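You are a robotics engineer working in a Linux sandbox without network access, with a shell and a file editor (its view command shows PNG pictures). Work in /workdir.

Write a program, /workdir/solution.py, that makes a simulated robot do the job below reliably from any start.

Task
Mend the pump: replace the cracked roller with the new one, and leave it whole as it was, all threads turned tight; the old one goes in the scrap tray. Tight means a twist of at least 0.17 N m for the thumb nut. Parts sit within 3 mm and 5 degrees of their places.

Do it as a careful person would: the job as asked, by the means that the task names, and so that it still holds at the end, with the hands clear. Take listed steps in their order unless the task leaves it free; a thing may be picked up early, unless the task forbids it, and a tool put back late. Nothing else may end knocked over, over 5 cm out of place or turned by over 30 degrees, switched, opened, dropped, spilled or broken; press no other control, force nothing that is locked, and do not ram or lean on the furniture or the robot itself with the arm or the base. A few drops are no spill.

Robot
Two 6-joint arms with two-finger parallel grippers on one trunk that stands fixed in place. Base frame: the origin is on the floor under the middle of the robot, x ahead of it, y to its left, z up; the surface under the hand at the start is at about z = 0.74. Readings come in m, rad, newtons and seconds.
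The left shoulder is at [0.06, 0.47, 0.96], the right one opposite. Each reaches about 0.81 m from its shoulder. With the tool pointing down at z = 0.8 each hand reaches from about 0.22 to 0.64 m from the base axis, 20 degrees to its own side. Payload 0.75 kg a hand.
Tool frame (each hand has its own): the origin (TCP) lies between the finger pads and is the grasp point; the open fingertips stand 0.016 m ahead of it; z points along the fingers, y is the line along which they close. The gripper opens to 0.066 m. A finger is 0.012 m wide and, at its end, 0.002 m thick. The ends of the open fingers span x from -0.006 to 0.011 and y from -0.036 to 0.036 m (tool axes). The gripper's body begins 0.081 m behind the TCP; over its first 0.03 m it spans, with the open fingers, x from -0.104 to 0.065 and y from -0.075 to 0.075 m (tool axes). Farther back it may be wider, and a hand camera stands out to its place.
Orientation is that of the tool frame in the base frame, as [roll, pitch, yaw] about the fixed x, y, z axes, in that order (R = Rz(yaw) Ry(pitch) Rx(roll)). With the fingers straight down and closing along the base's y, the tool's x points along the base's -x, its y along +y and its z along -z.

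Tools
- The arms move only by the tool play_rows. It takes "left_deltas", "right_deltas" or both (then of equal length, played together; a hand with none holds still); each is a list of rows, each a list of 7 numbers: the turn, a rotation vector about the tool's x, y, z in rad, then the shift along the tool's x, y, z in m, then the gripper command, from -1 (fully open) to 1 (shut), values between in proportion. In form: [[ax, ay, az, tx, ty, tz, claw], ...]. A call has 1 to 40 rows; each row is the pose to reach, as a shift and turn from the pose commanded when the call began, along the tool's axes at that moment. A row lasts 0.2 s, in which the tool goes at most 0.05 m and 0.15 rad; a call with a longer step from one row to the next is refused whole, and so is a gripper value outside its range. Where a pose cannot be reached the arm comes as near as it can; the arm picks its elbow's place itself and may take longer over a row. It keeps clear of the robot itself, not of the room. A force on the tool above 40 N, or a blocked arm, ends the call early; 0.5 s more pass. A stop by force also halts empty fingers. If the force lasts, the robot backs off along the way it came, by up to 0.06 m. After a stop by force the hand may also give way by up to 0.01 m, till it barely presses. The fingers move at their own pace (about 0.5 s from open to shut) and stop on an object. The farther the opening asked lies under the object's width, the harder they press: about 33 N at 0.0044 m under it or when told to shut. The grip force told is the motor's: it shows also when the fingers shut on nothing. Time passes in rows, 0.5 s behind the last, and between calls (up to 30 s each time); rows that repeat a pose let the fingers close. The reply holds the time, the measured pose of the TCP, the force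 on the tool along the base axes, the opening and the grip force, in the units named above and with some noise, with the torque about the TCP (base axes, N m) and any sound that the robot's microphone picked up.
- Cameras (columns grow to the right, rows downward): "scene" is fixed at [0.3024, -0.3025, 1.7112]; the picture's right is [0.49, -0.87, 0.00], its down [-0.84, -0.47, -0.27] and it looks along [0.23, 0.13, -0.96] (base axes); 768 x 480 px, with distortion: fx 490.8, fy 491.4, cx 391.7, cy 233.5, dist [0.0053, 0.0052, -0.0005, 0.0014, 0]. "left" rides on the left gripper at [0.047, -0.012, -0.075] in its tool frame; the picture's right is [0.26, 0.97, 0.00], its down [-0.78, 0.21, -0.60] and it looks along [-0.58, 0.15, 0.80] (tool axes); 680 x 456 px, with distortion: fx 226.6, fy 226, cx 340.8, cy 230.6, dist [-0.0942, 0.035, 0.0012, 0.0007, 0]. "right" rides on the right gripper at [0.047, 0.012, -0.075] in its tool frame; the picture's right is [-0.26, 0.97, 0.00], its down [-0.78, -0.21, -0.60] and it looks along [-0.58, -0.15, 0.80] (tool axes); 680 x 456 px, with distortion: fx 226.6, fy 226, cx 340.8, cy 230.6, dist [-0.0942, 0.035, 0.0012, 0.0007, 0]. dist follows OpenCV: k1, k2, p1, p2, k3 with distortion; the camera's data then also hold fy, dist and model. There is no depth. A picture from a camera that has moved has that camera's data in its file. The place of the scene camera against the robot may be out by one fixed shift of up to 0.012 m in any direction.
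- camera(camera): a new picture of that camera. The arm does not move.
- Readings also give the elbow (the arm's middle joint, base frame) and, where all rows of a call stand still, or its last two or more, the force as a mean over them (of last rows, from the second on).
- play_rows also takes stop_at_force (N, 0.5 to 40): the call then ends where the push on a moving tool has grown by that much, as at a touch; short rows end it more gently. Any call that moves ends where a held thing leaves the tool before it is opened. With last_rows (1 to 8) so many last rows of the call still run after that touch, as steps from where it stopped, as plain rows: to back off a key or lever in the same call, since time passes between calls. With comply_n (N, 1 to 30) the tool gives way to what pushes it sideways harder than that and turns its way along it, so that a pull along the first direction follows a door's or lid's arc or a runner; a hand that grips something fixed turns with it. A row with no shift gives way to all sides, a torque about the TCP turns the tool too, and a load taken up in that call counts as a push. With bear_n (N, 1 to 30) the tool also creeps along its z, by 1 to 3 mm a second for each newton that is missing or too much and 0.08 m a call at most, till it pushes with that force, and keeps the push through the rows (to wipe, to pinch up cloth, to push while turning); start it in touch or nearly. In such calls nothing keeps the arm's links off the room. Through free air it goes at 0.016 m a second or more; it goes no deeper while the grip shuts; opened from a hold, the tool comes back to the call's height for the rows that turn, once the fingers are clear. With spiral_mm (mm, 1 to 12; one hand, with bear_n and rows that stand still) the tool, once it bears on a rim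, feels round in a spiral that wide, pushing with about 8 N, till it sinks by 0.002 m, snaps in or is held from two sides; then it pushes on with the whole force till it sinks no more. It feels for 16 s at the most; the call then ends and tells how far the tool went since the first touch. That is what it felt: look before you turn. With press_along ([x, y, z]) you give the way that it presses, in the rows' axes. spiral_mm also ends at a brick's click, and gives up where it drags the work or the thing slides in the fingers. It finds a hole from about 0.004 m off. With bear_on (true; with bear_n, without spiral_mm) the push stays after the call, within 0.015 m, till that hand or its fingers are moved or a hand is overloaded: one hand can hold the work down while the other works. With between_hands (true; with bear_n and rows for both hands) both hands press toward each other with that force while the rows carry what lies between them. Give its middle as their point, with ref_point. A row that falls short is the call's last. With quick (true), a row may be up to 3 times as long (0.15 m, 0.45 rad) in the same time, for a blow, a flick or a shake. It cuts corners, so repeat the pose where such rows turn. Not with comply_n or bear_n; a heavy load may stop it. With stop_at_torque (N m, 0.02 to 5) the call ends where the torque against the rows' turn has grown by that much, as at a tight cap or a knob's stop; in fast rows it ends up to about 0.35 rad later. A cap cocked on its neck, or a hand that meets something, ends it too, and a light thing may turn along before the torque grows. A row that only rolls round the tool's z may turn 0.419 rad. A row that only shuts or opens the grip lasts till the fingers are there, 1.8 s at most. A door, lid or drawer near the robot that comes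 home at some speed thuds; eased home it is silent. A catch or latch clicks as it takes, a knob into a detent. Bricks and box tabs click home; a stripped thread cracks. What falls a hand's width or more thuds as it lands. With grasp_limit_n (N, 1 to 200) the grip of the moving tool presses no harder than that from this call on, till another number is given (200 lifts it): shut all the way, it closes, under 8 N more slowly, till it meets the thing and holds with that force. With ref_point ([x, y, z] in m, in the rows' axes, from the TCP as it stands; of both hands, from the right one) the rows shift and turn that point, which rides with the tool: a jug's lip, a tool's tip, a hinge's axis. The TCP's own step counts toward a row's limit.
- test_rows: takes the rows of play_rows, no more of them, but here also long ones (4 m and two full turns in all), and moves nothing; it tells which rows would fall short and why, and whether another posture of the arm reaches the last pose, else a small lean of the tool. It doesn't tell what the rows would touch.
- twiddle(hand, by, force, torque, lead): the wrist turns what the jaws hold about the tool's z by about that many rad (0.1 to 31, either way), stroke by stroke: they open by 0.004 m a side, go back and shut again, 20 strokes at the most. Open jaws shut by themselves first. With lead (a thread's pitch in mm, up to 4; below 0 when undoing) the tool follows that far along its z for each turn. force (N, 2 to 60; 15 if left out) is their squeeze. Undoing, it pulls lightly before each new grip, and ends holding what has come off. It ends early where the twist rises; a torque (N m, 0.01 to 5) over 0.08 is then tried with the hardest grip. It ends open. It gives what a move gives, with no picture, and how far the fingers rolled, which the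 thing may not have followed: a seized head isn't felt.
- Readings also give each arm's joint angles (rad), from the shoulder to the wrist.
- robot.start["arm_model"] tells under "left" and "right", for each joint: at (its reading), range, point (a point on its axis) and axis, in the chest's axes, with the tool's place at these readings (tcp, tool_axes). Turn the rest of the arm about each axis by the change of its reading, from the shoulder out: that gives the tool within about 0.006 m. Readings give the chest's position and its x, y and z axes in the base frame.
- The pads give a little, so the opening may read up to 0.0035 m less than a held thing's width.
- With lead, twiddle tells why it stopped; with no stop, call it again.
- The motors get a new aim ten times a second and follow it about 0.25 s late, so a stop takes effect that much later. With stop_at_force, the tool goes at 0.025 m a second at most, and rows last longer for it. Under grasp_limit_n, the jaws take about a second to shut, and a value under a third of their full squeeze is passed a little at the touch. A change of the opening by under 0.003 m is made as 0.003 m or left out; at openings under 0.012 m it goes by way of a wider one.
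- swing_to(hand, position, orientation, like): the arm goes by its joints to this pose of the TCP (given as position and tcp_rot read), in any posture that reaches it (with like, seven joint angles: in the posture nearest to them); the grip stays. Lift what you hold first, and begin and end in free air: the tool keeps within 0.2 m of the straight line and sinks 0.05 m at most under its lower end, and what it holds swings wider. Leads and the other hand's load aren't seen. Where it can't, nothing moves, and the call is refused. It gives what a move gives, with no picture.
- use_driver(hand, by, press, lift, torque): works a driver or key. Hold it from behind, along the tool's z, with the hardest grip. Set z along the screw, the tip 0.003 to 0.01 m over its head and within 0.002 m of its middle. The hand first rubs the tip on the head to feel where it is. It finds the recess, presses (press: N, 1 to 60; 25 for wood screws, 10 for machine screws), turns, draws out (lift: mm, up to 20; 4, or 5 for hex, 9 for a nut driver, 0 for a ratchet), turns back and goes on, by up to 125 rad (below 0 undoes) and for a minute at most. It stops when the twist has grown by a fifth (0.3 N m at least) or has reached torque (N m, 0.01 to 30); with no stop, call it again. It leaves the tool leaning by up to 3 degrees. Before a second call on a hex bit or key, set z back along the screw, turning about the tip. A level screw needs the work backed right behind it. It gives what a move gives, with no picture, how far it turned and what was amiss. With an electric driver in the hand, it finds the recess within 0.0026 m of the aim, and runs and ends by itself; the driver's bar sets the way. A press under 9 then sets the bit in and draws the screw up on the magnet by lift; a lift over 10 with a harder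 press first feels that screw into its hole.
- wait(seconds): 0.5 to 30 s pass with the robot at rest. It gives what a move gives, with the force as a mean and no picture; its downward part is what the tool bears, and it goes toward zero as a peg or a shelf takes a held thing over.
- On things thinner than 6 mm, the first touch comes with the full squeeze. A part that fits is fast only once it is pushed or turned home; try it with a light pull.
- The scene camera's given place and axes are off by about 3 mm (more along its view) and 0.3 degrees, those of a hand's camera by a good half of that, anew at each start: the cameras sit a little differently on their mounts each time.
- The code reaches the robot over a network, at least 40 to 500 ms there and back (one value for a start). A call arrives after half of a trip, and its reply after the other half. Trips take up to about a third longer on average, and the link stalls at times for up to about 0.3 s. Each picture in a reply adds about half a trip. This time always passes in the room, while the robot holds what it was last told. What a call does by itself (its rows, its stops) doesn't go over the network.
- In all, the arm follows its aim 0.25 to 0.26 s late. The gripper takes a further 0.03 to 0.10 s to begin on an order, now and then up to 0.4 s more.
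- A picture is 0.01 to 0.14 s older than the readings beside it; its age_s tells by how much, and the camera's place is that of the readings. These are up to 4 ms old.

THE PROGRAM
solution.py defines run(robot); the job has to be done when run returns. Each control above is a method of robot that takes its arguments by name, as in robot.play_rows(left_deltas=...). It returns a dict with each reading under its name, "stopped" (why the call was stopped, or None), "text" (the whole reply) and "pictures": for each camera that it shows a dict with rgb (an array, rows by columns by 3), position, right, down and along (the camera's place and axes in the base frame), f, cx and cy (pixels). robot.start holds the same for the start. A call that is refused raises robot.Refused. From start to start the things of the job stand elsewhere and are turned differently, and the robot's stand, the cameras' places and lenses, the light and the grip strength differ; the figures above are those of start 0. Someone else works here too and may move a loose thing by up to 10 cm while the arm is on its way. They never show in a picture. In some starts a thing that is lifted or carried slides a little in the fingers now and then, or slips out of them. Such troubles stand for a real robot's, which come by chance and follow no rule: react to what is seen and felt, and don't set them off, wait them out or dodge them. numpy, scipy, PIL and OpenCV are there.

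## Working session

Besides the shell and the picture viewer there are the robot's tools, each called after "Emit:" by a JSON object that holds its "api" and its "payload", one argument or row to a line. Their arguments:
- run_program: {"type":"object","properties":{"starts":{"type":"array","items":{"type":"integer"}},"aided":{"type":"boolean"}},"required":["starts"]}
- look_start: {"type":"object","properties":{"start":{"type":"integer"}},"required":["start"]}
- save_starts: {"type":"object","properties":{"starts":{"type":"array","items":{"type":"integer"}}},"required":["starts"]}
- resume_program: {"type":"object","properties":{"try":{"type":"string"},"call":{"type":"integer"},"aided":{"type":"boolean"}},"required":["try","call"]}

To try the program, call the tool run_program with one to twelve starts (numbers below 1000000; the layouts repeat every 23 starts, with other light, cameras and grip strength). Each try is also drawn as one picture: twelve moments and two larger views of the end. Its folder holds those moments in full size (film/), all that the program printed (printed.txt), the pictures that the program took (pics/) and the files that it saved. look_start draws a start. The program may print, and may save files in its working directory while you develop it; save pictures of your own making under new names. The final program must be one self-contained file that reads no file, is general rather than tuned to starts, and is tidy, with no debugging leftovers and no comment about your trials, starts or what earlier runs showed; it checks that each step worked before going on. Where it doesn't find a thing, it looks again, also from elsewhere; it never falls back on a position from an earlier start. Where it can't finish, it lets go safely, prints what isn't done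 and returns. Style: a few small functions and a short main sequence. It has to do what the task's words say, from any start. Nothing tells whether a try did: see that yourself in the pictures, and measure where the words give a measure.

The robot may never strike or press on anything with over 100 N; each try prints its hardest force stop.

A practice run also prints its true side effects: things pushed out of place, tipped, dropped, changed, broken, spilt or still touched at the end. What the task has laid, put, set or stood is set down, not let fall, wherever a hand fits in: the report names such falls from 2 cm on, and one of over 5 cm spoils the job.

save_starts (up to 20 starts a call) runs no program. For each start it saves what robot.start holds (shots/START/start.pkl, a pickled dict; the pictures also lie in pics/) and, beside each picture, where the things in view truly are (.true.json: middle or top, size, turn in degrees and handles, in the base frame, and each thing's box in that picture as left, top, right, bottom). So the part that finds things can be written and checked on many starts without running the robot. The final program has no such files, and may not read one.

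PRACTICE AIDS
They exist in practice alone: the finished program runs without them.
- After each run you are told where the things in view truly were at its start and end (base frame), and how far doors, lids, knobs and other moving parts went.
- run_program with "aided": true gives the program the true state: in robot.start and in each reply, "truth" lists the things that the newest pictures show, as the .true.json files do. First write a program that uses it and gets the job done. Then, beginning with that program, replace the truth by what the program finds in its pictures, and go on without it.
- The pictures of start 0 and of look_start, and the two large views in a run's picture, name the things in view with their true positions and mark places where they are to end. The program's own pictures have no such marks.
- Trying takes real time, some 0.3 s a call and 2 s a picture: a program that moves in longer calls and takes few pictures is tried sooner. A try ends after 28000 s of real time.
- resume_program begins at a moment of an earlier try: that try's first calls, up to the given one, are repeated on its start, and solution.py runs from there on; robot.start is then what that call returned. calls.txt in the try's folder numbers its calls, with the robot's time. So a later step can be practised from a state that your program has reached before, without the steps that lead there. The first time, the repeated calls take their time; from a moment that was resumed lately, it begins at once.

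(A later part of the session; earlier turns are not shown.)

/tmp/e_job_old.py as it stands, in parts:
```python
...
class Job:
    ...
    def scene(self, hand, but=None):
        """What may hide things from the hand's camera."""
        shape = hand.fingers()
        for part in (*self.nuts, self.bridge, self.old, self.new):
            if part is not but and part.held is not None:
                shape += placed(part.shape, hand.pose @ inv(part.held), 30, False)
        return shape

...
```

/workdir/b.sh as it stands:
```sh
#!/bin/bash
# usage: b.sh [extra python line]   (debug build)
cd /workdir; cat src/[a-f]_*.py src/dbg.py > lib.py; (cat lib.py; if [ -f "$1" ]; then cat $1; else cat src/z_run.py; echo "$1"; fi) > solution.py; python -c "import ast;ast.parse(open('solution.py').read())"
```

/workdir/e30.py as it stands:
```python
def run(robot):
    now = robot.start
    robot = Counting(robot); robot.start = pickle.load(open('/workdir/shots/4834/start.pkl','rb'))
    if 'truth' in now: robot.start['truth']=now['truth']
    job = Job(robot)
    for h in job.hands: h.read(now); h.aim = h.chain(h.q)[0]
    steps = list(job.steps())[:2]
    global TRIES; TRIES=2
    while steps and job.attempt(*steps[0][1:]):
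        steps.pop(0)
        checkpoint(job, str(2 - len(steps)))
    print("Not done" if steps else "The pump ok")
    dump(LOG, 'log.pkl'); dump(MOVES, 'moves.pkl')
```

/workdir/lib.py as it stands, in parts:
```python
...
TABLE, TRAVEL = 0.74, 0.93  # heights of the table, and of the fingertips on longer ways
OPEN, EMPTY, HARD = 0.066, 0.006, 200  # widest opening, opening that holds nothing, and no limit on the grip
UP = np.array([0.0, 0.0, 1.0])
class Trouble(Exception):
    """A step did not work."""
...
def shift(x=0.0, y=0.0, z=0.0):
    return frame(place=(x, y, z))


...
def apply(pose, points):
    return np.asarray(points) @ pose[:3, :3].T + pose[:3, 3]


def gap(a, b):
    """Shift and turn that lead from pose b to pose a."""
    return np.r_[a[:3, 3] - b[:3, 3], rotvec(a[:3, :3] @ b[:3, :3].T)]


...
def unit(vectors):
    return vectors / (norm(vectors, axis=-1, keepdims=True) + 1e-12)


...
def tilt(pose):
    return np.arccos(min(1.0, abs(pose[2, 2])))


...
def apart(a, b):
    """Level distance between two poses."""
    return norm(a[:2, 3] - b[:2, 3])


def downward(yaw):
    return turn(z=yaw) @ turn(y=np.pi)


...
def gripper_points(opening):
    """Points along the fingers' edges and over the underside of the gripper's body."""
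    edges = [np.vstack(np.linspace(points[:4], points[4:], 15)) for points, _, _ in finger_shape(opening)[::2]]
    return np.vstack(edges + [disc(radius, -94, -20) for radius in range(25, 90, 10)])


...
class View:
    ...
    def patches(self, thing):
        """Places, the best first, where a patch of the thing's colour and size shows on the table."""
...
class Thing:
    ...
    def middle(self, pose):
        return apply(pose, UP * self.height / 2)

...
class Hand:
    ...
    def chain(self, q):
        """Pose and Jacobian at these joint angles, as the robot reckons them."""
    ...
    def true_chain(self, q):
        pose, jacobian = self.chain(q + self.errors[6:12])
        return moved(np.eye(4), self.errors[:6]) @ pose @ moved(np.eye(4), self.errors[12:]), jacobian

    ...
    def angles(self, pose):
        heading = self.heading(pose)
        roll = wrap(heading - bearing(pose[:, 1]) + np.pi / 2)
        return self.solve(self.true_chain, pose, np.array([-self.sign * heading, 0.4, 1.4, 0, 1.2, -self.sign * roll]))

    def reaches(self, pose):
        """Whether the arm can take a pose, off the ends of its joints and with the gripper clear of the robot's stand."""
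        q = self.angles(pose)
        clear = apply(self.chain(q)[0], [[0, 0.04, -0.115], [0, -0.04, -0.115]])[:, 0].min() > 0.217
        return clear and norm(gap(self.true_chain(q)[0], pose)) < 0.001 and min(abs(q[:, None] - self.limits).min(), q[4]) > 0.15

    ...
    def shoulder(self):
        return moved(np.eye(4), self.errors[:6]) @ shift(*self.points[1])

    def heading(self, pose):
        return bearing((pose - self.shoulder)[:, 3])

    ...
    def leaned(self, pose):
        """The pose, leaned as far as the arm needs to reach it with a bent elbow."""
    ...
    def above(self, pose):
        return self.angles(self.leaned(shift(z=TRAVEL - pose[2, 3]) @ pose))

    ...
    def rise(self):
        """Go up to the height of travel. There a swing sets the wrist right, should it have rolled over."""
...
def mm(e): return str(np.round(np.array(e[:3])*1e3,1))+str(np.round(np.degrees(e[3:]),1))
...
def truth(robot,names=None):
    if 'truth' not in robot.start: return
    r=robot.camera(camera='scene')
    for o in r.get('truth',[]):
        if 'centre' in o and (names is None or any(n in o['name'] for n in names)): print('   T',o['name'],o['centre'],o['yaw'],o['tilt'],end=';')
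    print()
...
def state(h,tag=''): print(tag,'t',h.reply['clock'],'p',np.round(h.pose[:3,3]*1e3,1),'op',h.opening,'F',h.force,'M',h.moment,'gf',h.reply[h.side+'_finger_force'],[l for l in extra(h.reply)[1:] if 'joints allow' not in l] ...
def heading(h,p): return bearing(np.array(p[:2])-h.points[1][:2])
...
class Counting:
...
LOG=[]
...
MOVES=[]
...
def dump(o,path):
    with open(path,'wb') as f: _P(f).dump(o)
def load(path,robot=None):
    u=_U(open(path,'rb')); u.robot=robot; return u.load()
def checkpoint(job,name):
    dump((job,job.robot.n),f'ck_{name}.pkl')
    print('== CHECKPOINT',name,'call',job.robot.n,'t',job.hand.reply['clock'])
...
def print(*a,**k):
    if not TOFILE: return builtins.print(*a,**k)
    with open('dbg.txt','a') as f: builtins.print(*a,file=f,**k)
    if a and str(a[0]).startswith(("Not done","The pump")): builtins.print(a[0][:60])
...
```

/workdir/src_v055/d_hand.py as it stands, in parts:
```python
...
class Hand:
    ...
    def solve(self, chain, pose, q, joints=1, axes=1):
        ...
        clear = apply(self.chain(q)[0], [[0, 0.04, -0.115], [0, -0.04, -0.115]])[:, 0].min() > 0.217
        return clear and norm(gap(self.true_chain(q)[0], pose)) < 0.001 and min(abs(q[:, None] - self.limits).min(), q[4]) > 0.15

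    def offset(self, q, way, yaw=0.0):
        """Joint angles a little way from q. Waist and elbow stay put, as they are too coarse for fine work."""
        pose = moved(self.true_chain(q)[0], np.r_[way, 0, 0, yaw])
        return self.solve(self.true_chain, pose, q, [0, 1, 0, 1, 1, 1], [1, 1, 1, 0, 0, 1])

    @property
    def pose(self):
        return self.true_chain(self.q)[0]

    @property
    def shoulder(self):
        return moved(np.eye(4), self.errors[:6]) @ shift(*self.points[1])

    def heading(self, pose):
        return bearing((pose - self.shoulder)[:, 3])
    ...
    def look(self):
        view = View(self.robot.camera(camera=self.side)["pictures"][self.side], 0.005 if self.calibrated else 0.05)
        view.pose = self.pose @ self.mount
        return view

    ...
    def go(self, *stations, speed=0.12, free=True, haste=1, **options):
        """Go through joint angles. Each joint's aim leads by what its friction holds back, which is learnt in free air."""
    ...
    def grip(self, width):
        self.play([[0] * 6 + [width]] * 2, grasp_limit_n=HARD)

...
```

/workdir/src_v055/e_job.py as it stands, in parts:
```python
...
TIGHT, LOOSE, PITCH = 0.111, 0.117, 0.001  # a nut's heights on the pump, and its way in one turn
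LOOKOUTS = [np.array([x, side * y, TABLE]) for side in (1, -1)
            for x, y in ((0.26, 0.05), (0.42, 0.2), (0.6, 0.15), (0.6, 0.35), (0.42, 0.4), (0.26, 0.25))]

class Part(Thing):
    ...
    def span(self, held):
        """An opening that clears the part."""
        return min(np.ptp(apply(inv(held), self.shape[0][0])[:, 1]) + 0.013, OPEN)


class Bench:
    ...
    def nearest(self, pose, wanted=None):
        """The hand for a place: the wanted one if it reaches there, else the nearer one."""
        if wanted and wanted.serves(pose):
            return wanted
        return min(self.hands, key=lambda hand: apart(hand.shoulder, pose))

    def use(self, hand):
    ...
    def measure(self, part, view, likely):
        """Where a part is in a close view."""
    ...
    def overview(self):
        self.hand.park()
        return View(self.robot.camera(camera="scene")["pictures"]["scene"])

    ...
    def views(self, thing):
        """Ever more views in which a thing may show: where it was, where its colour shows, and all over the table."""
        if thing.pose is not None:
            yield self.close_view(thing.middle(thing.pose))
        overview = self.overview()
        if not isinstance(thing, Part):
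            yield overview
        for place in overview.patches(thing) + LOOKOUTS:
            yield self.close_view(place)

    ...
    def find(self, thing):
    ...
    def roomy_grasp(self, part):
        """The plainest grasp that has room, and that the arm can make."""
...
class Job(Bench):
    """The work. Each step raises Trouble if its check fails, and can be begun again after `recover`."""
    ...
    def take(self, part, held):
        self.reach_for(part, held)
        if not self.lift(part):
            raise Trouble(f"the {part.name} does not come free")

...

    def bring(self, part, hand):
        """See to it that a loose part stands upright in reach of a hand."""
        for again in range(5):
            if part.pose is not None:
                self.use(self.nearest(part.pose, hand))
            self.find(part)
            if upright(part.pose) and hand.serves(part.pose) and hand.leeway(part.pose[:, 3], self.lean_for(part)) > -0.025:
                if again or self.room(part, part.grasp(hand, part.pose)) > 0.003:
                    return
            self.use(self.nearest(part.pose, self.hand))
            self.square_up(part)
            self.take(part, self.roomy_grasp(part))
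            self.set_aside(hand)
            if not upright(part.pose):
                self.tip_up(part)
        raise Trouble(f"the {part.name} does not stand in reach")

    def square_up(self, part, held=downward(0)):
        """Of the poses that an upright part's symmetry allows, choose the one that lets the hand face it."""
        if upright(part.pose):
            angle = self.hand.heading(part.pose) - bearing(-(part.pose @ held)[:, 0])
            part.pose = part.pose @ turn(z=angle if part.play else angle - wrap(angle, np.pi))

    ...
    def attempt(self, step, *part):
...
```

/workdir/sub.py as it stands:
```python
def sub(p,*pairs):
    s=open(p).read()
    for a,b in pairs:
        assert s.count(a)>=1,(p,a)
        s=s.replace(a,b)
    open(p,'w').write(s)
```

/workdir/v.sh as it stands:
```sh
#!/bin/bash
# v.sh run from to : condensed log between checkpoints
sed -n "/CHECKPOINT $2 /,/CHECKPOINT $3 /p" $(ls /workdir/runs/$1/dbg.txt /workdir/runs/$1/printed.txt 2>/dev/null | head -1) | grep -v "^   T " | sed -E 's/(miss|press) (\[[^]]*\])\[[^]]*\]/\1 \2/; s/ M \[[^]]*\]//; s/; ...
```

```bash
cd /workdir && ./v.sh 059_start4834 1 2; grep "   T " runs/059_start4834/dbg.txt | grep -o "T new roller[^;]*"; ls runs/059_start4834/*.jpg | tail -8
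cat > t_far.py <<'EOF'
from lib import *
job,n=load('runs/059_start4834/ck_1.pkl')
h=job.hands[0]
print(h.shoulder[:3,3], h.limits, h.errors)
for r in np.arange(.62,.80,.02):
    hd=-0.62
    p=shift(*(h.shoulder[:2,3]+r*np.array([np.cos(hd),np.sin(hd)])),0.751)@downward(hd)
    L=h.leaned(p); q=h.angles(L)
    print(round(r,2),'tilt',round(tilt(L),2),'wrist dist',round(norm(h.shoulder[:3,3]-apply(L,-UP*h.WRIST)),3),q.round(2),mm(gap(h.true_chain(q)[0],L)),h.reaches(L),'low',round(apply(L,gripper_points(.04))[:,2].min(),4), 'above',h.above(L).round(2), h.true_chain(h.above(L))[0][:3,3].round(3))
EOF
python t_far.py
```

```text
== CHECKPOINT 1 call 19 t 354.2
 [0.28 0.34 0.78 0.96] sight [-12.2 -8. 1.4][-0.4 0.6 -0.5] 0.96 chi 0
 find new roller 2 0.29 [576.8 180.9 751.6][72.1 64.7 64.7]
 find new roller 1 0.0 0.0
 find new roller 5 0.0 0.0
 find new roller 4 0.65 [680.3 598.1 751.1][90. -2.6 -2.6]
 find new roller 4 0.61 [706.8 602.5 751.6][90. -1.8 -1.8]
 find new roller 5 0.55 [619.4 588.6 751.7][70.4 67.5 67.5]
 find new roller 5 0.59 [690.5 600.5 751.8][90. -1.8 -1.8]
 find new roller 5 0.0 0.0
 find new roller 5 0.0 0.0
 find new roller 2 0.7 [657.1 4.9 751.1][53. 90.1 90.1]
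 find new roller 1 0.8 [659.8 8.9 750. ][55.3 87.6 87.6]
 find new roller 2 0.79 [659.5 9. 750.4][54.8 88.2 88.2]
 measure new roller [2.5 8.5 0.8][1.7 -2. 1.1] 0.86 [-6.9 15.2 -65.8] [-3.6 1. -18.6] [-3.5 3.1 -20.5] [-2.6 1.1 -15.2] [-2.3 3.2 -16.8] [-2.9 2.3 -16.9] [-1.9 3.2 -16.7] [-2.7 2.5 -16.8] [-2.8 3.3 -17.3] [-2.1 1. -14.3]
Trouble: the fingers do not get to their place.
trouble t 465.3 p [674.2 23.2 794.7] op 0.04 F [-10. 8. 1.9] gf 0.0
 [0.97 0.97] sight [-0.5 -0.1 -0.2][-0. -0.1 0. ] 0.97 chi 0
 find new roller 1 0.82 [658.9 8.1 750. ][54.7 88.2 88.2]
 find new roller 1 0.91 [658.8 8.4 750.7][54.3 88.7 88.7]
 measure new roller [4. 8.2 1.4][1.5 -2.4 0.3] 0.87 [-5.3 15.8 -62.4] [-2.7 -0.5 -18. ] [-4.4 2.9 -22.8] [-2.7 2.2 -16.1] [-2.6 2.2 -16.1] [-3. 1.3 -15.9] [-3. 1.4 -16. ] [-1.8 1.3 -13. ] [-4.4 1.5 -20.8] [-4.1 3.5 -22.2]
Trouble: the fingers do not get to their place.
trouble t 525.1 p [675. 23.3 796.3] op 0.04 F [-10.2 10.3 1.3] gf 0.0
Not done
T new roller [0.682, 0.029, 0.751] -62.0 90
T new roller [0.682, 0.029, 0.751] -62.0 90
runs/059_start4834/d016_find.jpg
runs/059_start4834/d017_find.jpg
runs/059_start4834/d018_find.jpg
runs/059_start4834/d019_find.jpg
runs/059_start4834/d020_new.jpg
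runs/059_start4834/d021_find.jpg
runs/059_start4834/d022_find.jpg
runs/059_start4834/d023_new.jpg
[0.06   0.4699 0.9602] [[-3.0543  3.0543]
 [-1.8151  1.2217]
 [ 0.0349  3.1067]
 [-3.0543  3.0543]
 [-1.8326  2.1991]
 [-3.0543  3.0543]] [0. 0. 0. 0. 0. 0. 0. 0. 0. 0. 0. 0. 0. 0. 0. 0. 0. 0.]
0.62 tilt 0.22 wrist dist 0.574 [ 0.62  1.05  0.85  0.    1.02 -0.  ] [-0.  0. -0.][-0. -0. -0.] True low 0.747 above [ 0.62  0.78  0.79  0.    1.25 -0.  ] [0.565 0.11  0.93 ]
0.64 tilt 0.3 wrist dist 0.577 [ 0.62  1.08  0.81  0.    0.95 -0.  ] [-0.  0.  0.][-0. -0. -0.] False low 0.7464 above [ 0.62  0.8   0.77  0.    1.17 -0.  ] [0.581 0.098 0.93 ]
0.66 tilt 0.38 wrist dist 0.581 [ 0.62  1.11  0.77  0.    0.88 -0.  ] [-0.  0.  0.][-0. -0. -0.] False low 0.7458 above [ 0.62  0.84  0.71  0.    1.12 -0.  ] [0.597 0.086 0.93 ]
0.68 tilt 0.47 wrist dist 0.584 [ 0.62  1.14  0.73  0.    0.8  -0.  ] [-0.  0.  0.][-0. -0. -0.] False low 0.7452 above [ 0.62  0.87  0.7   0.    1.01 -0.  ] [0.613 0.075 0.93 ]
0.7 tilt 0.57 wrist dist 0.586 [ 0.62  1.17  0.71  0.    0.69 -0.  ] [-0.  0.  0.][-0. -0.  0.] False low 0.7446 above [ 0.62  0.88  0.71  0.    0.89 -0.  ] [0.63  0.063 0.93 ]
0.72 tilt 0.69 wrist dist 0.586 [ 0.62  1.2   0.7   0.    0.55 -0.  ] [-0.  0.  0.][-0. -0. -0.] False low 0.744 above [ 0.62  0.91  0.7   0.    0.77 -0.  ] [0.646 0.052 0.93 ]
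0.74 tilt 0.83 wrist dist 0.586 [ 0.62  1.2   0.71 -0.    0.37 -0.  ] [ 5.  -3.5 24.6][-1.1 -1.5 -0. ] False low 0.7433 above [ 0.62  0.95  0.69  0.    0.63 -0.  ] [0.662 0.04  0.93 ]
0.76 tilt 1.0 wrist dist 0.588 [ 0.62  1.2   0.71 -0.    0.15 -0.  ] [ 9.6 -6.9 61.9][-2.7 -3.7 -0. ] False low 0.7427 above [ 0.62  0.98  0.69 -0.    0.47 -0.  ] [0.679 0.028 0.93 ]
0.78 tilt 1.0 wrist dist 0.608 [ 0.62  1.2   0.7  -0.    0.16 -0.  ] [-6.1  4.4 64.1][-2.6 -3.6 -0. ] False low 0.7427 above [ 0.62  1.04  0.69 -0.    0.26 -0.  ] [0.695 0.017 0.93 ]
0.8 tilt 1.0 wrist dist 0.628 [ 0.62  1.2   0.3  -0.    0.36 -0.  ] [  3.3  -2.4 219.3][ -9.1 -12.8  -0. ] False low 0.7427 above [ 0.62  1.17  0.68  0.   -0.26 -0.  ] [0.711 0.005 0.93 ]
```

```bash
cd /workdir && cat > t_far2.py <<'EOF'
from lib import *
job,n=load('runs/059_start4834/ck_1.pkl')
h=job.hands[0]
for q1 in (1.2017,1.2217):
  for z in (.745,.755,.765,.78,.8):
    bestr=(0,)
    for q4 in np.arange(-.3,1,.05):
        qs=np.arange(0.3,1.6,.01)
        P=np.array([h.chain(np.array([.6,q1,q2,0,q4,0]))[0] for q2 in qs])
        zz=P[:,2,3]
        if zz.min()>z or zz.max()<z: continue
        q2=np.interp(-z,-zz,qs); p=h.chain(np.array([.6,q1,q2,0,q4,0]))[0]
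        bestr=max(bestr,(round(apart(p,h.shoulder),4),round(q2,2),round(q4,2),round(tilt(p),2)))
    print(q1,z,bestr)
EOF
python t_far2.py
```

```text
1.2017 0.745 (np.float64(0.7384), np.float64(0.92), np.float64(-0.0), np.float64(1.02))
1.2017 0.755 (np.float64(0.7444), np.float64(0.9), np.float64(-0.0), np.float64(1.04))
1.2017 0.765 (np.float64(0.7501), np.float64(0.87), np.float64(-0.0), np.float64(1.07))
1.2017 0.78 (np.float64(0.7581), np.float64(0.84), np.float64(-0.0), np.float64(1.1))
1.2017 0.8 (np.float64(0.7677), np.float64(0.8), np.float64(-0.0), np.float64(1.14))
1.2217 0.745 (np.float64(0.7431), np.float64(0.89), np.float64(-0.0), np.float64(1.04))
1.2217 0.755 (np.float64(0.7489), np.float64(0.86), np.float64(-0.0), np.float64(1.06))
1.2217 0.765 (np.float64(0.7544), np.float64(0.84), np.float64(-0.0), np.float64(1.08))
1.2217 0.78 (np.float64(0.7621), np.float64(0.81), np.float64(-0.0), np.float64(1.11))
1.2217 0.8 (np.float64(0.7714), np.float64(0.76), np.float64(-0.0), np.float64(1.16))
```

```bash
cd /workdir && cat > t_far3.py <<'EOF'
import json,glob,numpy as np
R={}
for f in glob.glob('shots/*/pics/000_*.true.json'):
    s=int(f.split('/')[1]); d=json.load(open(f))
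    items=d if isinstance(d,list) else d.get('things',d)
    for o in items:
        if isinstance(o,dict) and o.get('name')=='new roller':
            c=o.get('centre') or o.get('middle'); R[s]=c
L={}
for s,c in R.items(): L.setdefault(s%23,[]).append(c)
rng=np.random.default_rng(0); tot=np.zeros(4)
for k in sorted(L):
    c=np.array(L[k][0]); a=rng.uniform(0,6.283,20000); d=rng.uniform(.05,.1,20000)
    p=c[:2]+np.c_[np.cos(a),np.sin(a)]*d[:,None]
    r=np.minimum(np.linalg.norm(p-[.06,.47],axis=1),np.linalg.norm(p-[.06,-.47],axis=1))
    pr=np.array([(r>t).mean() for t in (.68,.70,.72,.75)]); tot+=pr/len(L)
    print(k,len(L[k]),c,round(np.linalg.norm(c[:2]-[.06,.47]),3),pr.round(2), np.ptp(np.array(L[k]),axis=0).round(3))
print(tot)
EOF
python t_far3.py
```

```text
0 1 [0.587 0.146 0.762] 0.619 [0.17 0.05 0.   0.  ] [0. 0. 0.]
1 3 [0.603 0.219 0.751] 0.598 [0.05 0.   0.   0.  ] [0. 0. 0.]
2 3 [0.471 0.215 0.751] 0.484 [0. 0. 0. 0.] [0. 0. 0.]
3 2 [0.615 0.249 0.754] 0.597 [0.05 0.   0.   0.  ] [0. 0. 0.]
4 5 [0.636 0.119 0.751] 0.675 [0.5  0.4  0.3  0.08] [0. 0. 0.]
5 1 [0.585 0.178 0.762] 0.601 [0.06 0.   0.   0.  ] [0. 0. 0.]
6 2 [0.537 0.207 0.751] 0.545 [0. 0. 0. 0.] [0. 0. 0.]
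7 2 [0.56  0.307 0.751] 0.526 [0. 0. 0. 0.] [0.    0.001 0.   ]
8 5 [0.564 0.263 0.751] 0.545 [0. 0. 0. 0.] [0.001 0.    0.   ]
9 2 [0.581 0.268 0.751] 0.559 [0. 0. 0. 0.] [0. 0. 0.]
10 2 [0.553 0.267 0.762] 0.533 [0. 0. 0. 0.] [0. 0. 0.]
11 2 [0.589 0.212 0.751] 0.589 [0.02 0.   0.   0.  ] [0. 0. 0.]
12 1 [0.474 0.146 0.762] 0.526 [0. 0. 0. 0.] [0. 0. 0.]
13 1 [0.496 0.188 0.762] 0.519 [0. 0. 0. 0.] [0. 0. 0.]
14 2 [0.597 0.102 0.751] 0.651 [0.39 0.27 0.12 0.  ] [0. 0. 0.]
15 2 [0.586 0.195 0.754] 0.594 [0.03 0.   0.   0.  ] [0. 0. 0.]
16 1 [0.557 0.16  0.762] 0.586 [0.01 0.   0.   0.  ] [0. 0. 0.]
17 1 [0.561 0.197 0.762] 0.571 [0. 0. 0. 0.] [0. 0. 0.]
18 1 [0.583 0.129 0.762] 0.624 [0.22 0.09 0.01 0.  ] [0. 0. 0.]
19 1 [0.578 0.222 0.762] 0.574 [0. 0. 0. 0.] [0. 0. 0.]
20 1 [0.545 0.249 0.762] 0.533 [0. 0. 0. 0.] [0. 0. 0.]
21 2 [0.523 0.142 0.754] 0.567 [0. 0. 0. 0.] [0. 0. 0.]
22 1 [0.542 0.209 0.754] 0.548 [0. 0. 0. 0.] [0. 0. 0.]
[0.06484348 0.0354     0.01831087 0.00365435]
```

```bash
cd /workdir && cat > p30.py <<'EOF'
from sub import sub
sub('src/d_hand.py',('''    @property
    def pose(self):''','''    def stretched(self, pose):
        """Joint angles, with the shoulder at its lowest, that bring the fingertips as near to a far place as they go."""
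        for wrist in np.arange(1, 0.15, -0.02):
            q = np.array([self.q[0], self.limits[1, 1], 0.8, 0, wrist, 0])
            q = self.solve(self.true_chain, pose, q, [1, 0, 1, 0, 0, 0], [1, 1, 1, 0, 0, 0])
            if apart(self.shoulder, self.true_chain(q)[0]) > apart(self.shoulder, pose) + 0.002:
                break
        return q

    @property
    def pose(self):'''))
sub('src/e_job.py',('''    def bring(self, part, hand):''','''    def draw_near(self, part):
        """Move a part in from the very end of the arm's reach. The fingers turn it square as they shut."""
        hand, raised = self.hand, np.array([0, -0.05, 0, 0, 0, 0])
        over = lambda: hand.stretched(shift(*part.middle(part.pose) + UP * 0.004)) + raised
        for _ in range(2):
            hand.go(over())
            part.pose = self.measure(part, hand.look(), part.pose)
        hand.width, back = part.span(inv(part.pose) @ hand.pose), shift(*-0.06 * unit(hand.pose[:2, 2]))
        hand.go(over(), over() - raised, speed=0.04, free=False)
        hand.grip(0)
        state(hand, 'nipped')  # DBG
        if hand.opening < EMPTY:
            raise Trouble(f"the {part.name} is out of reach")
        near = hand.solve(hand.true_chain, back @ hand.pose, hand.q, [0, 1, 1, 0, 0, 0], [1, 1, 1, 0, 0, 0])
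        hand.go(hand.q + raised / 4, near + raised / 4, near, speed=0.04, free=False)
        state(hand, 'drawn')  # DBG
        hand.grip(OPEN)
        hand.go(near + raised)
        part.pose = back @ part.pose

    def bring(self, part, hand):'''),
('''            self.use(self.nearest(part.pose, self.hand))
            self.square_up(part)
''','''            self.use(self.nearest(part.pose, self.hand))
            if apart(self.hand.shoulder, shift(*part.middle(part.pose))) > 0.695:
                self.draw_near(part)
                continue
            self.square_up(part)
'''))
EOF
python p30.py && ./b.sh e30.py
```

```text
(no output)
```

Emit:
{"api": "resume_program", "payload": {
  "try": "056_start4834",
  "call": 129,
  "aided": true
}}

```text
start 4834: the program ran to its end; ended at 619 s after 125 calls; force stops 0; side effects: none; picture: runs/060_start4834/film.png
truly, at the start (base frame, m): dosing pump housing middle [0.455, -0.143, 0.801], turned -126.0 degrees; pump roller middle [0.47, -0.132, 0.82], turned -126.0 degrees; new roller middle [0.636, 0.119, 0.751], turned -94.0 degrees; roller bridge middle [0.46, -0.146, 0.84], turned -126.0 degrees; pump cover middle [0.46, -0.146, 0.841], turned -126.0 degrees; thumb nut middle [0.496, -0.097, 0.86], turned -126.0 degrees; thumb nut middle [0.425, -0.196, 0.86], turned -126.0 degrees; cracked roller middle [0.45, -0.16, 0.82], turned -126.0 degrees; scrap tray top [0.629, -0.381, 0.744], turned -110.0 degrees; doser spares board middle [0.568, 0.155, 0.75], turned -93.0 degrees; scrap tray middle [0.629, -0.381, 0.752], turned -110.0 degrees
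truly, at the end (base frame, m): dosing pump housing middle [0.455, -0.143, 0.801], turned -126.0 degrees; new roller middle [0.681, 0.031, 0.751], turned -62.0 degrees; thumb nut middle [0.496, -0.097, 0.86], turned -126.0 degrees; scrap tray top [0.629, -0.381, 0.744], turned -110.0 degrees; doser spares board middle [0.568, 0.155, 0.75], turned -93.0 degrees; doser leaflet middle [0.817, -0.023, 0.873], turned -79.0 degrees; scrap tray middle [0.629, -0.381, 0.752], turned -110.0 degrees
Not done
```

```bash
cd /workdir && ./v.sh 060_start4834 1 2 | tail -n +12; ls runs/060_start4834/*.jpg | tail -12 | xargs -n1 basename | tr '\n' ' '
```

```text
 find new roller 3 0.56 [713.8 601.2 752.1][90. -2. -2.]
 find new roller 5 0.64 [680.5 597.7 750.7][90. -2.3 -2.3]
 find new roller 4 0.58 [706.7 601.3 752.3][90. -1.8 -1.8]
 find new roller 5 0.0 0.0
 find new roller 5 0.0 0.0
 find new roller 1 0.26 [597.2 156.8 751.6][89.9 -4.3 -4.3]
 find new roller 4 0.0 0.0
 find new roller 4 0.0 0.0
 find new roller 5 0.0 0.0
 find new roller 5 0.03 [265.6 -42.7 740. ][-0. 0. -0.]
 find new roller 4 0.0 0.0
 find new roller 1 0.0 0.0
 find new roller 2 0.63 [594.5 -346.4 752.3][24.1 114.1 114.1]
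 find new roller 2 0.46 [591.4 -328.4 751.5][78.3 52.9 52.9]
 find new roller 3 0.0 0.0
 find new roller 5 0.1 [273.4 -224.6 751.1][90. -0.1 -0.1]
Trouble: the new roller is nowhere to be seen.
trouble t 504.8 p [255.8 -257.1 936.5] op 0.066 F [3.5 2.3 3.3] gf 0.1
 [0.98 0.98] sight [-0.3 -0.1 -0.1][0. -0.1 0. ] 0.98 chi 0
 find new roller 2 0.0 0.0
 find new roller 2 0.0 0.0
 find new roller 4 0.73 [678.6 597.6 753.3][90. -1. -1.]
 find new roller 4 0.61 [704.9 601.6 751.8][90. -1.4 -1.4]
 find new roller 4 0.53 [713.2 601.3 751.4][90. -2.1 -2.1]
 find new roller 5 0.04 [541.4 -68.9 750.8][42.1 100.5 100.5]
 find new roller 5 0.62 [713.5 601.3 750.9][90. -1.6 -1.6]
 find new roller 4 0.57 [712.5 601.9 752.3][90. -1.6 -1.6]
 find new roller 5 0.65 [678.6 597.8 750.7][90. -1.8 -1.8]
 find new roller 4 0.55 [707.6 601.2 752.1][90. -1.9 -1.9]
 find new roller 5 0.0 0.0
 find new roller 5 0.0 0.0
 find new roller 4 0.7 [657.2 5.6 750.8][55.2 87.6 87.6]
 find new roller 1 0.97 [659.9 8. 750.1][54.2 88.8 88.8]
 measure new roller [3.3 6.6 2. ][1. -1.1 0.8] 0.8
 measure new roller [-0.2 0.1 -0.6][0. 0. -0.2] 0.86
nipped t 617.9 p [663.6 31.8 763. ] op 0.0 F [-2. 2. 0.8] gf 25.6
Trouble: the new roller is out of reach.
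trouble t 617.9 p [663.6 31.8 763. ] op 0.0 F [-2. 2. 0.8] gf 25.6
Not done
d035_find.jpg d036_find.jpg d037_find.jpg d038_find.jpg d039_find.jpg d040_find.jpg d041_find.jpg d042_find.jpg d043_find.jpg d044_find.jpg d045_new.jpg d046_new.jpg 
```

```bash
cd /workdir && ./v.sh 060_start4834 1 2 | head -12; cd runs/060_start4834; ls *.jpg | tr '\n' ' '; ls pics/*scene.png; python3 - <<'EOF'
import cv2,numpy as np,glob
sc=sorted(glob.glob('pics/*scene.png'))[-1]
fs=[sc,glob.glob('d033*')[0],glob.glob('d043*')[0],glob.glob('d046*')[0]]
ims=[cv2.resize(cv2.imread(f),(850,560)) for f in fs]
cv2.imwrite('/tmp/m.jpg',np.vstack([np.hstack(ims[:2]),np.hstack(ims[2:])]))
EOF
```

```text
== CHECKPOINT 1 call 17 t 347.2
 [0.33 0.4 0.76 0.95] sight [-11.3 -9.2 0.9][-0.4 0.7 -0.1] 0.95 chi 0
 find new roller 2 0.3 [577. 179.1 752.2][70.9 66.7 66.7]
 find new roller 2 0.0 0.0
 find new roller 5 0.73 [676.5 597.8 752.3][90. -1.3 -1.3]
 find new roller 4 0.56 [707.8 601.4 752.4][90. -1.8 -1.8]
 find new roller 4 0.56 [713.4 601.7 751.9][90. -1.6 -1.6]
 find new roller 4 0.0 0.0
 find new roller 5 0.0 0.0
 find new roller 5 0.58 [711.5 601.1 751.2][90. -1.7 -1.7]
 find new roller 3 0.56 [713.8 601.2 752.1][90. -2. -2.]
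d001_fingers.jpg d002_fingers.jpg d003_find.jpg d004_find.jpg d005_find.jpg d006_find.jpg d007_find.jpg d008_find.jpg d009_find.jpg d010_find.jpg d011_find.jpg d012_find.jpg d013_find.jpg d014_find.jpg d015_find.jpg d016_find.jpg d017_find.jpg d018_find.jpg d019_find.jpg d020_find.jpg d021_find.jpg d022_find.jpg d023_find.jpg d024_find.jpg d025_find.jpg d026_find.jpg d027_find.jpg d028_find.jpg d029_find.jpg d030_find.jpg d031_find.jpg d032_find.jpg d033_find.jpg d034_find.jpg d035_find.jpg d036_find.jpg d037_find.jpg d038_find.jpg d039_find.jpg d040_find.jpg d041_find.jpg d042_find.jpg d043_find.jpg d044_find.jpg d045_new.jpg d046_new.jpg pics/169_scene.png
pics/179_scene.png
pics/181_scene.png
pics/189_scene.png
pics/202_scene.png
pics/248_scene.png
pics/257_scene.png
pics/268_scene.png
pics/297_scene.png
```

View /tmp/m.jpg

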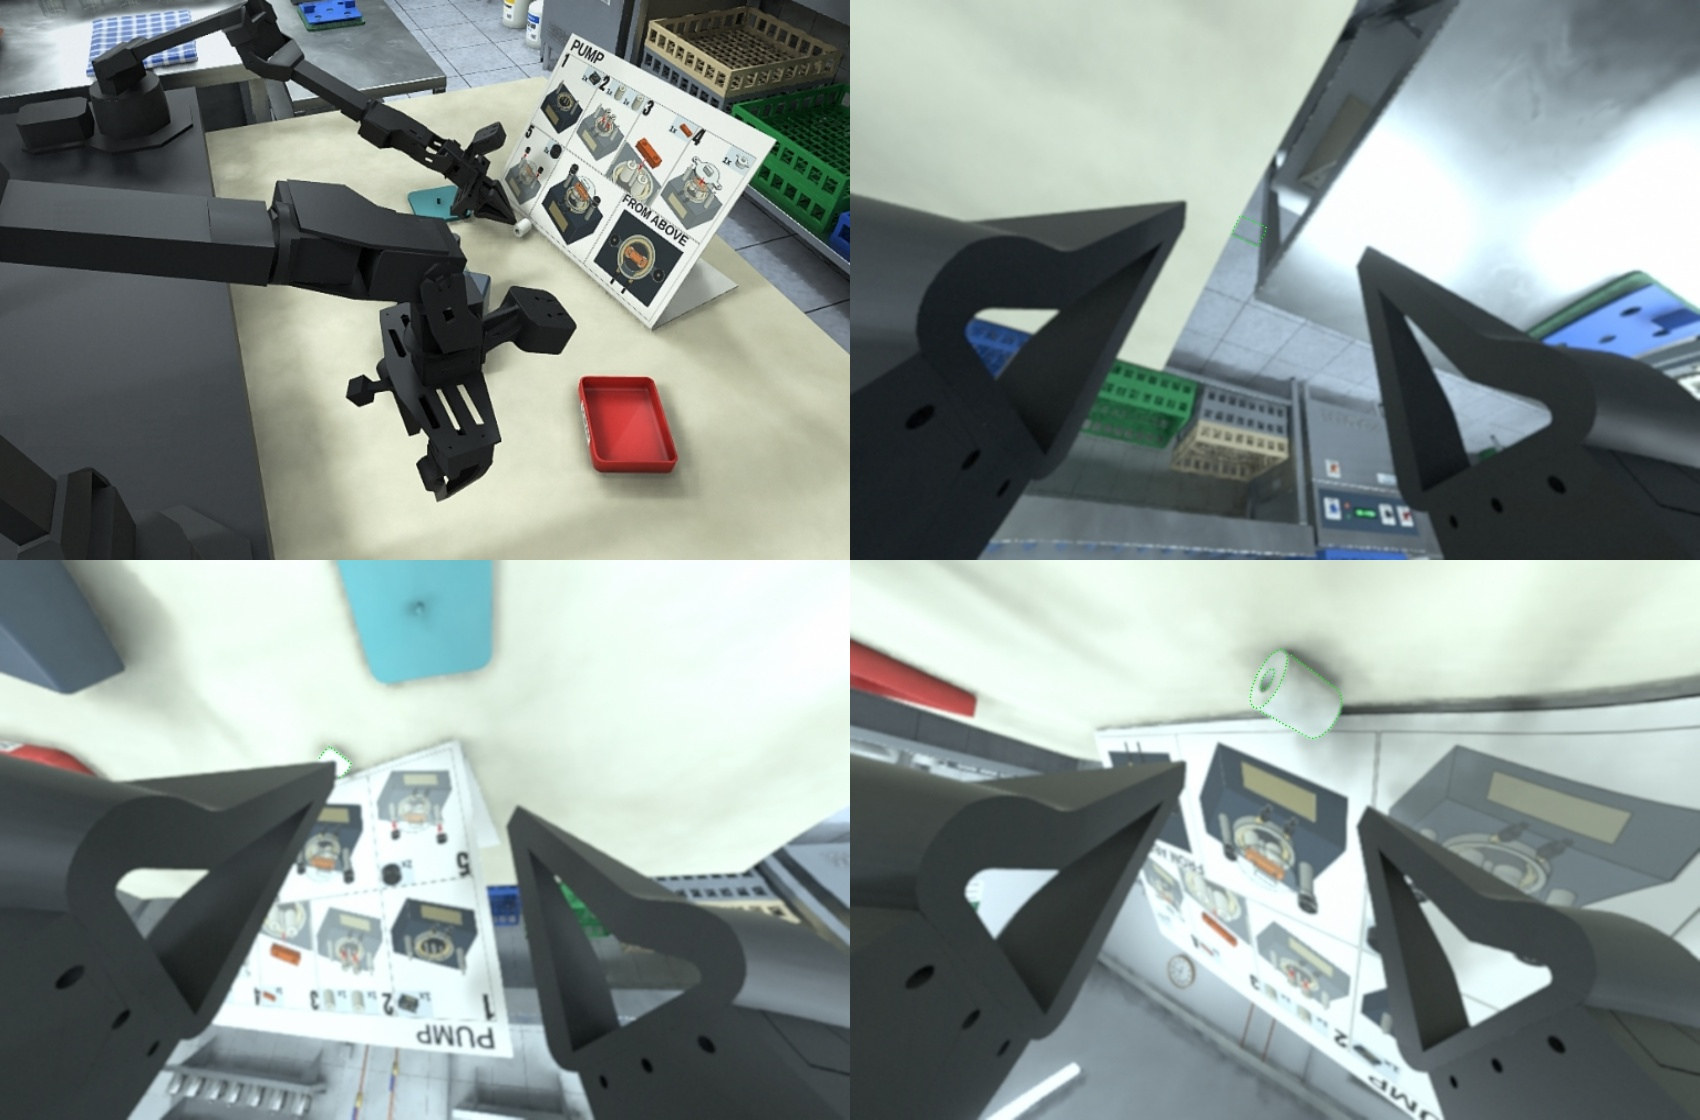

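```bash
cd /workdir && cat > p31.py <<'EOF'
from sub import sub
sub('src/e_job.py',('''LOOKOUTS = [np.array([x, side * y, TABLE]) for side in (1, -1)
            for x, y in ((0.26, 0.05), (0.42, 0.2), (0.6, 0.15), (0.6, 0.35), (0.42, 0.4), (0.26, 0.25))]''',
'''LOOKOUTS = [np.array([x, side * y, TABLE]) for side in (1, -1) for x, y in (
    (0.26, 0.05), (0.42, 0.2), (0.6, 0.15), (0.66, 0.04), (0.71, 0.22), (0.6, 0.35), (0.42, 0.4), (0.26, 0.25))]'''),
('''        for place in overview.patches(thing) + LOOKOUTS:
''','''        remote = lambda place: thing.pose is None or apart(shift(*place), thing.pose) > 0.2
        for place in sorted(overview.patches(thing) + LOOKOUTS, key=remote):
'''))
EOF
python p31.py
cat > e31.py <<'EOF'
def run(robot):
    rng=np.random.default_rng(int(robot.start['pictures']['scene']['rgb'].sum()))
    robot = Counting(robot)
    job = Job(robot)
    job.attempt(job.look_round); checkpoint(job,'1')
    part=job.new
    def displace():
        job.find(part); job.use(job.hands[0]); job.find(part); hand=job.hand
        was=part.pose
        job.take(part, job.roomy_grasp(part))
        r=rng.uniform(.70,.745); hd=hand.heading(part.pose)+rng.uniform(-.1,0)
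        q=hand.stretched(shift(*(hand.shoulder[:2,3]+r*np.array([np.cos(hd),np.sin(hd)])),0.763)); q[5]=rng.uniform(-.6,.6)
        raised=np.array([0,-.05,0,0,0,0])
        hand.go(q+raised,q,speed=.06,free=False); hand.grip(.04); job.load=None; hand.go(q+raised); hand.rise()
        part.pose=was
        print('PLACED',r,q[5])
    job.attempt(displace); truth(robot); checkpoint(job,'2')
    ok=job.attempt(job.lay_ready); checkpoint(job,'3')
    print("The pump ok" if ok else "Not done")
    dump(LOG, 'log.pkl'); dump(MOVES, 'moves.pkl')
EOF
./b.sh e31.py; python3 -c "print([s for s in range(5000,5120) if s%23 in (4,14)])"
```

```text
[5005, 5018, 5028, 5041, 5051, 5064, 5074, 5087, 5097, 5110]
```

Emit:
{"api": "run_program", "payload": {
  "starts": [5005,5018,5028,5041,5051,5064],
  "aided": true
}}

```text
start 5005: the program ran to its end; ended at 220 s after 100 calls; force stops 0; side effects: none; picture: runs/061_start5005/film.png
truly, at the start (base frame, m): dosing pump housing middle [0.464, -0.077, 0.801], turned -102.0 degrees; pump roller middle [0.474, -0.062, 0.82], turned -102.0 degrees; new roller middle [0.597, 0.102, 0.751], turned -97.0 degrees; roller bridge middle [0.47, -0.078, 0.84], turned -102.0 degrees; pump cover middle [0.47, -0.078, 0.841], turned -102.0 degrees; thumb nut middle [0.482, -0.019, 0.86], turned -102.0 degrees; thumb nut middle [0.458, -0.138, 0.86], turned -102.0 degrees; cracked roller middle [0.467, -0.095, 0.82], turned -102.0 degrees; scrap tray top [0.561, -0.343, 0.744], turned -88.0 degrees; doser spares board middle [0.526, 0.146, 0.75], turned -100.0 degrees; scrap tray middle [0.561, -0.343, 0.752], turned -88.0 degrees
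truly, at the end (base frame, m): dosing pump housing middle [0.464, -0.077, 0.801], turned -102.0 degrees; pump roller middle [0.474, -0.062, 0.82], turned -102.0 degrees; new roller middle [0.299, 0.018, 0.754], turned 35.0 degrees; roller bridge middle [0.47, -0.078, 0.84], turned -102.0 degrees; pump cover middle [0.47, -0.078, 0.841], turned -102.0 degrees; thumb nut middle [0.482, -0.019, 0.86], turned -102.0 degrees; thumb nut middle [0.458, -0.138, 0.86], turned -102.0 degrees; cracked roller middle [0.467, -0.095, 0.82], turned -102.0 degrees; scrap tray top [0.561, -0.343, 0.744], turned -88.0 degrees; doser spares board middle [0.526, 0.146, 0.75], turned -100.0 degrees
The pump ok

start 5018: the program ran to its end; ended at 236 s after 114 calls; force stops 0; side effects: none; picture: runs/061_start5018/film.png
truly, at the start (base frame, m): dosing pump housing middle [0.455, -0.143, 0.801], turned -126.0 degrees; pump roller middle [0.47, -0.132, 0.82], turned -126.0 degrees; new roller middle [0.636, 0.119, 0.751], turned -94.0 degrees; roller bridge middle [0.46, -0.146, 0.84], turned -126.0 degrees; pump cover middle [0.46, -0.146, 0.841], turned -126.0 degrees; thumb nut middle [0.496, -0.097, 0.86], turned -126.0 degrees; thumb nut middle [0.425, -0.196, 0.86], turned -126.0 degrees; cracked roller middle [0.45, -0.16, 0.82], turned -126.0 degrees; scrap tray top [0.629, -0.381, 0.744], turned -110.0 degrees; doser spares board middle [0.568, 0.155, 0.75], turned -93.0 degrees; scrap tray middle [0.629, -0.381, 0.752], turned -110.0 degrees
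truly, at the end (base frame, m): dosing pump housing middle [0.455, -0.143, 0.801], turned -126.0 degrees; pump roller middle [0.47, -0.132, 0.82], turned -126.0 degrees; new roller middle [0.316, 0.004, 0.754], turned -160.0 degrees; roller bridge middle [0.46, -0.146, 0.84], turned -126.0 degrees; pump cover middle [0.46, -0.146, 0.841], turned -126.0 degrees; thumb nut middle [0.496, -0.097, 0.86], turned -126.0 degrees; thumb nut middle [0.425, -0.196, 0.86], turned -126.0 degrees; cracked roller middle [0.45, -0.16, 0.82], turned -126.0 degrees; scrap tray top [0.629, -0.381, 0.744], turned -110.0 degrees; doser spares board middle [0.568, 0.155, 0.75], turned -93.0 degrees
The pump ok

start 5028: the program ran to its end; ended at 251 s after 128 calls; force stops 0; side effects: none; picture: runs/061_start5028/film.png
truly, at the start (base frame, m): dosing pump housing middle [0.464, -0.077, 0.801], turned -102.0 degrees; pump roller middle [0.474, -0.062, 0.82], turned -102.0 degrees; new roller middle [0.597, 0.102, 0.751], turned -97.0 degrees; roller bridge middle [0.47, -0.078, 0.84], turned -102.0 degrees; pump cover middle [0.47, -0.078, 0.841], turned -102.0 degrees; thumb nut middle [0.482, -0.019, 0.86], turned -102.0 degrees; thumb nut middle [0.458, -0.138, 0.86], turned -102.0 degrees; cracked roller middle [0.467, -0.095, 0.82], turned -102.0 degrees; scrap tray top [0.561, -0.343, 0.744], turned -88.0 degrees; doser spares board middle [0.526, 0.146, 0.75], turned -100.0 degrees; scrap tray middle [0.561, -0.343, 0.752], turned -88.0 degrees
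truly, at the end (base frame, m): dosing pump housing middle [0.464, -0.077, 0.801], turned -102.0 degrees; pump roller middle [0.474, -0.062, 0.82], turned -102.0 degrees; new roller middle [0.672, 0.007, 0.751], turned -71.0 degrees; roller bridge middle [0.47, -0.078, 0.84], turned -102.0 degrees; pump cover middle [0.47, -0.078, 0.841], turned -102.0 degrees; thumb nut middle [0.482, -0.019, 0.86], turned -102.0 degrees; thumb nut middle [0.458, -0.138, 0.86], turned -102.0 degrees; cracked roller middle [0.467, -0.095, 0.82], turned -102.0 degrees; scrap tray top [0.561, -0.343, 0.744], turned -88.0 degrees; doser spares board middle [0.526, 0.146, 0.75], turned -100.0 degrees; doser leaflet middle [0.794, -0.074, 0.873], turned -83.0 degrees; scrap tray middle [0.561, -0.343, 0.752], turned -88.0 degrees
Not done

start 5041: the program ran to its end; ended at 227 s after 103 calls; force stops 0; side effects: none; picture: runs/061_start5041/film.png
truly, at the start (base frame, m): dosing pump housing middle [0.455, -0.143, 0.801], turned -126.0 degrees; pump roller middle [0.47, -0.132, 0.82], turned -126.0 degrees; new roller middle [0.636, 0.119, 0.751], turned -94.0 degrees; roller bridge middle [0.46, -0.146, 0.84], turned -126.0 degrees; pump cover middle [0.46, -0.146, 0.841], turned -126.0 degrees; thumb nut middle [0.496, -0.097, 0.86], turned -126.0 degrees; thumb nut middle [0.425, -0.196, 0.86], turned -126.0 degrees; cracked roller middle [0.45, -0.16, 0.82], turned -126.0 degrees; scrap tray top [0.629, -0.381, 0.744], turned -110.0 degrees; doser spares board middle [0.568, 0.155, 0.75], turned -93.0 degrees
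truly, at the end (base frame, m): dosing pump housing middle [0.455, -0.143, 0.801], turned -126.0 degrees; pump roller middle [0.47, -0.132, 0.82], turned -126.0 degrees; new roller middle [0.328, 0.007, 0.754], turned -27.0 degrees; roller bridge middle [0.46, -0.146, 0.84], turned -126.0 degrees; pump cover middle [0.46, -0.146, 0.841], turned -126.0 degrees; thumb nut middle [0.496, -0.097, 0.86], turned -126.0 degrees; thumb nut middle [0.425, -0.196, 0.86], turned -126.0 degrees; cracked roller middle [0.45, -0.16, 0.82], turned -126.0 degrees; scrap tray top [0.629, -0.381, 0.744], turned -110.0 degrees; doser spares board middle [0.57, 0.159, 0.75], turned -92.0 degrees
The pump ok

start 5051: the program ran to its end; ended at 451 s after 200 calls; force stops 0; side effects: none; picture: runs/061_start5051/film.png
truly, at the start (base frame, m): dosing pump housing middle [0.464, -0.077, 0.801], turned -102.0 degrees; pump roller middle [0.474, -0.062, 0.82], turned -102.0 degrees; new roller middle [0.597, 0.102, 0.751], turned -97.0 degrees; roller bridge middle [0.47, -0.078, 0.84], turned -102.0 degrees; pump cover middle [0.47, -0.078, 0.841], turned -102.0 degrees; thumb nut middle [0.482, -0.019, 0.86], turned -102.0 degrees; thumb nut middle [0.458, -0.138, 0.86], turned -102.0 degrees; cracked roller middle [0.467, -0.095, 0.82], turned -102.0 degrees; scrap tray top [0.561, -0.343, 0.744], turned -88.0 degrees; doser spares board middle [0.526, 0.146, 0.75], turned -100.0 degrees; scrap tray middle [0.561, -0.343, 0.752], turned -88.0 degrees
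truly, at the end (base frame, m): 
The pump ok

start 5064: the program ran to its end; ended at 247 s after 106 calls; force stops 0; side effects: none; picture: runs/061_start5064/film.png
truly, at the start (base frame, m): dosing pump housing middle [0.455, -0.143, 0.801], turned -126.0 degrees; pump roller middle [0.47, -0.132, 0.82], turned -126.0 degrees; new roller middle [0.636, 0.119, 0.751], turned -94.0 degrees; roller bridge middle [0.46, -0.146, 0.84], turned -126.0 degrees; pump cover middle [0.46, -0.146, 0.841], turned -126.0 degrees; thumb nut middle [0.496, -0.097, 0.86], turned -126.0 degrees; thumb nut middle [0.425, -0.196, 0.86], turned -126.0 degrees; cracked roller middle [0.45, -0.16, 0.82], turned -126.0 degrees; scrap tray top [0.629, -0.381, 0.744], turned -110.0 degrees; doser spares board middle [0.568, 0.155, 0.75], turned -93.0 degrees
truly, at the end (base frame, m): dosing pump housing middle [0.455, -0.143, 0.801], turned -126.0 degrees; pump roller middle [0.47, -0.132, 0.82], turned -126.0 degrees; new roller middle [0.336, 0.006, 0.754], turned 173.0 degrees; roller bridge middle [0.46, -0.146, 0.84], turned -126.0 degrees; pump cover middle [0.46, -0.146, 0.841], turned -126.0 degrees; thumb nut middle [0.496, -0.097, 0.86], turned -126.0 degrees; thumb nut middle [0.425, -0.196, 0.86], turned -126.0 degrees; cracked roller middle [0.45, -0.16, 0.82], turned -126.0 degrees; scrap tray top [0.629, -0.381, 0.744], turned -110.0 degrees; doser spares board middle [0.568, 0.155, 0.75], turned -93.0 degrees
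The pump ok
```

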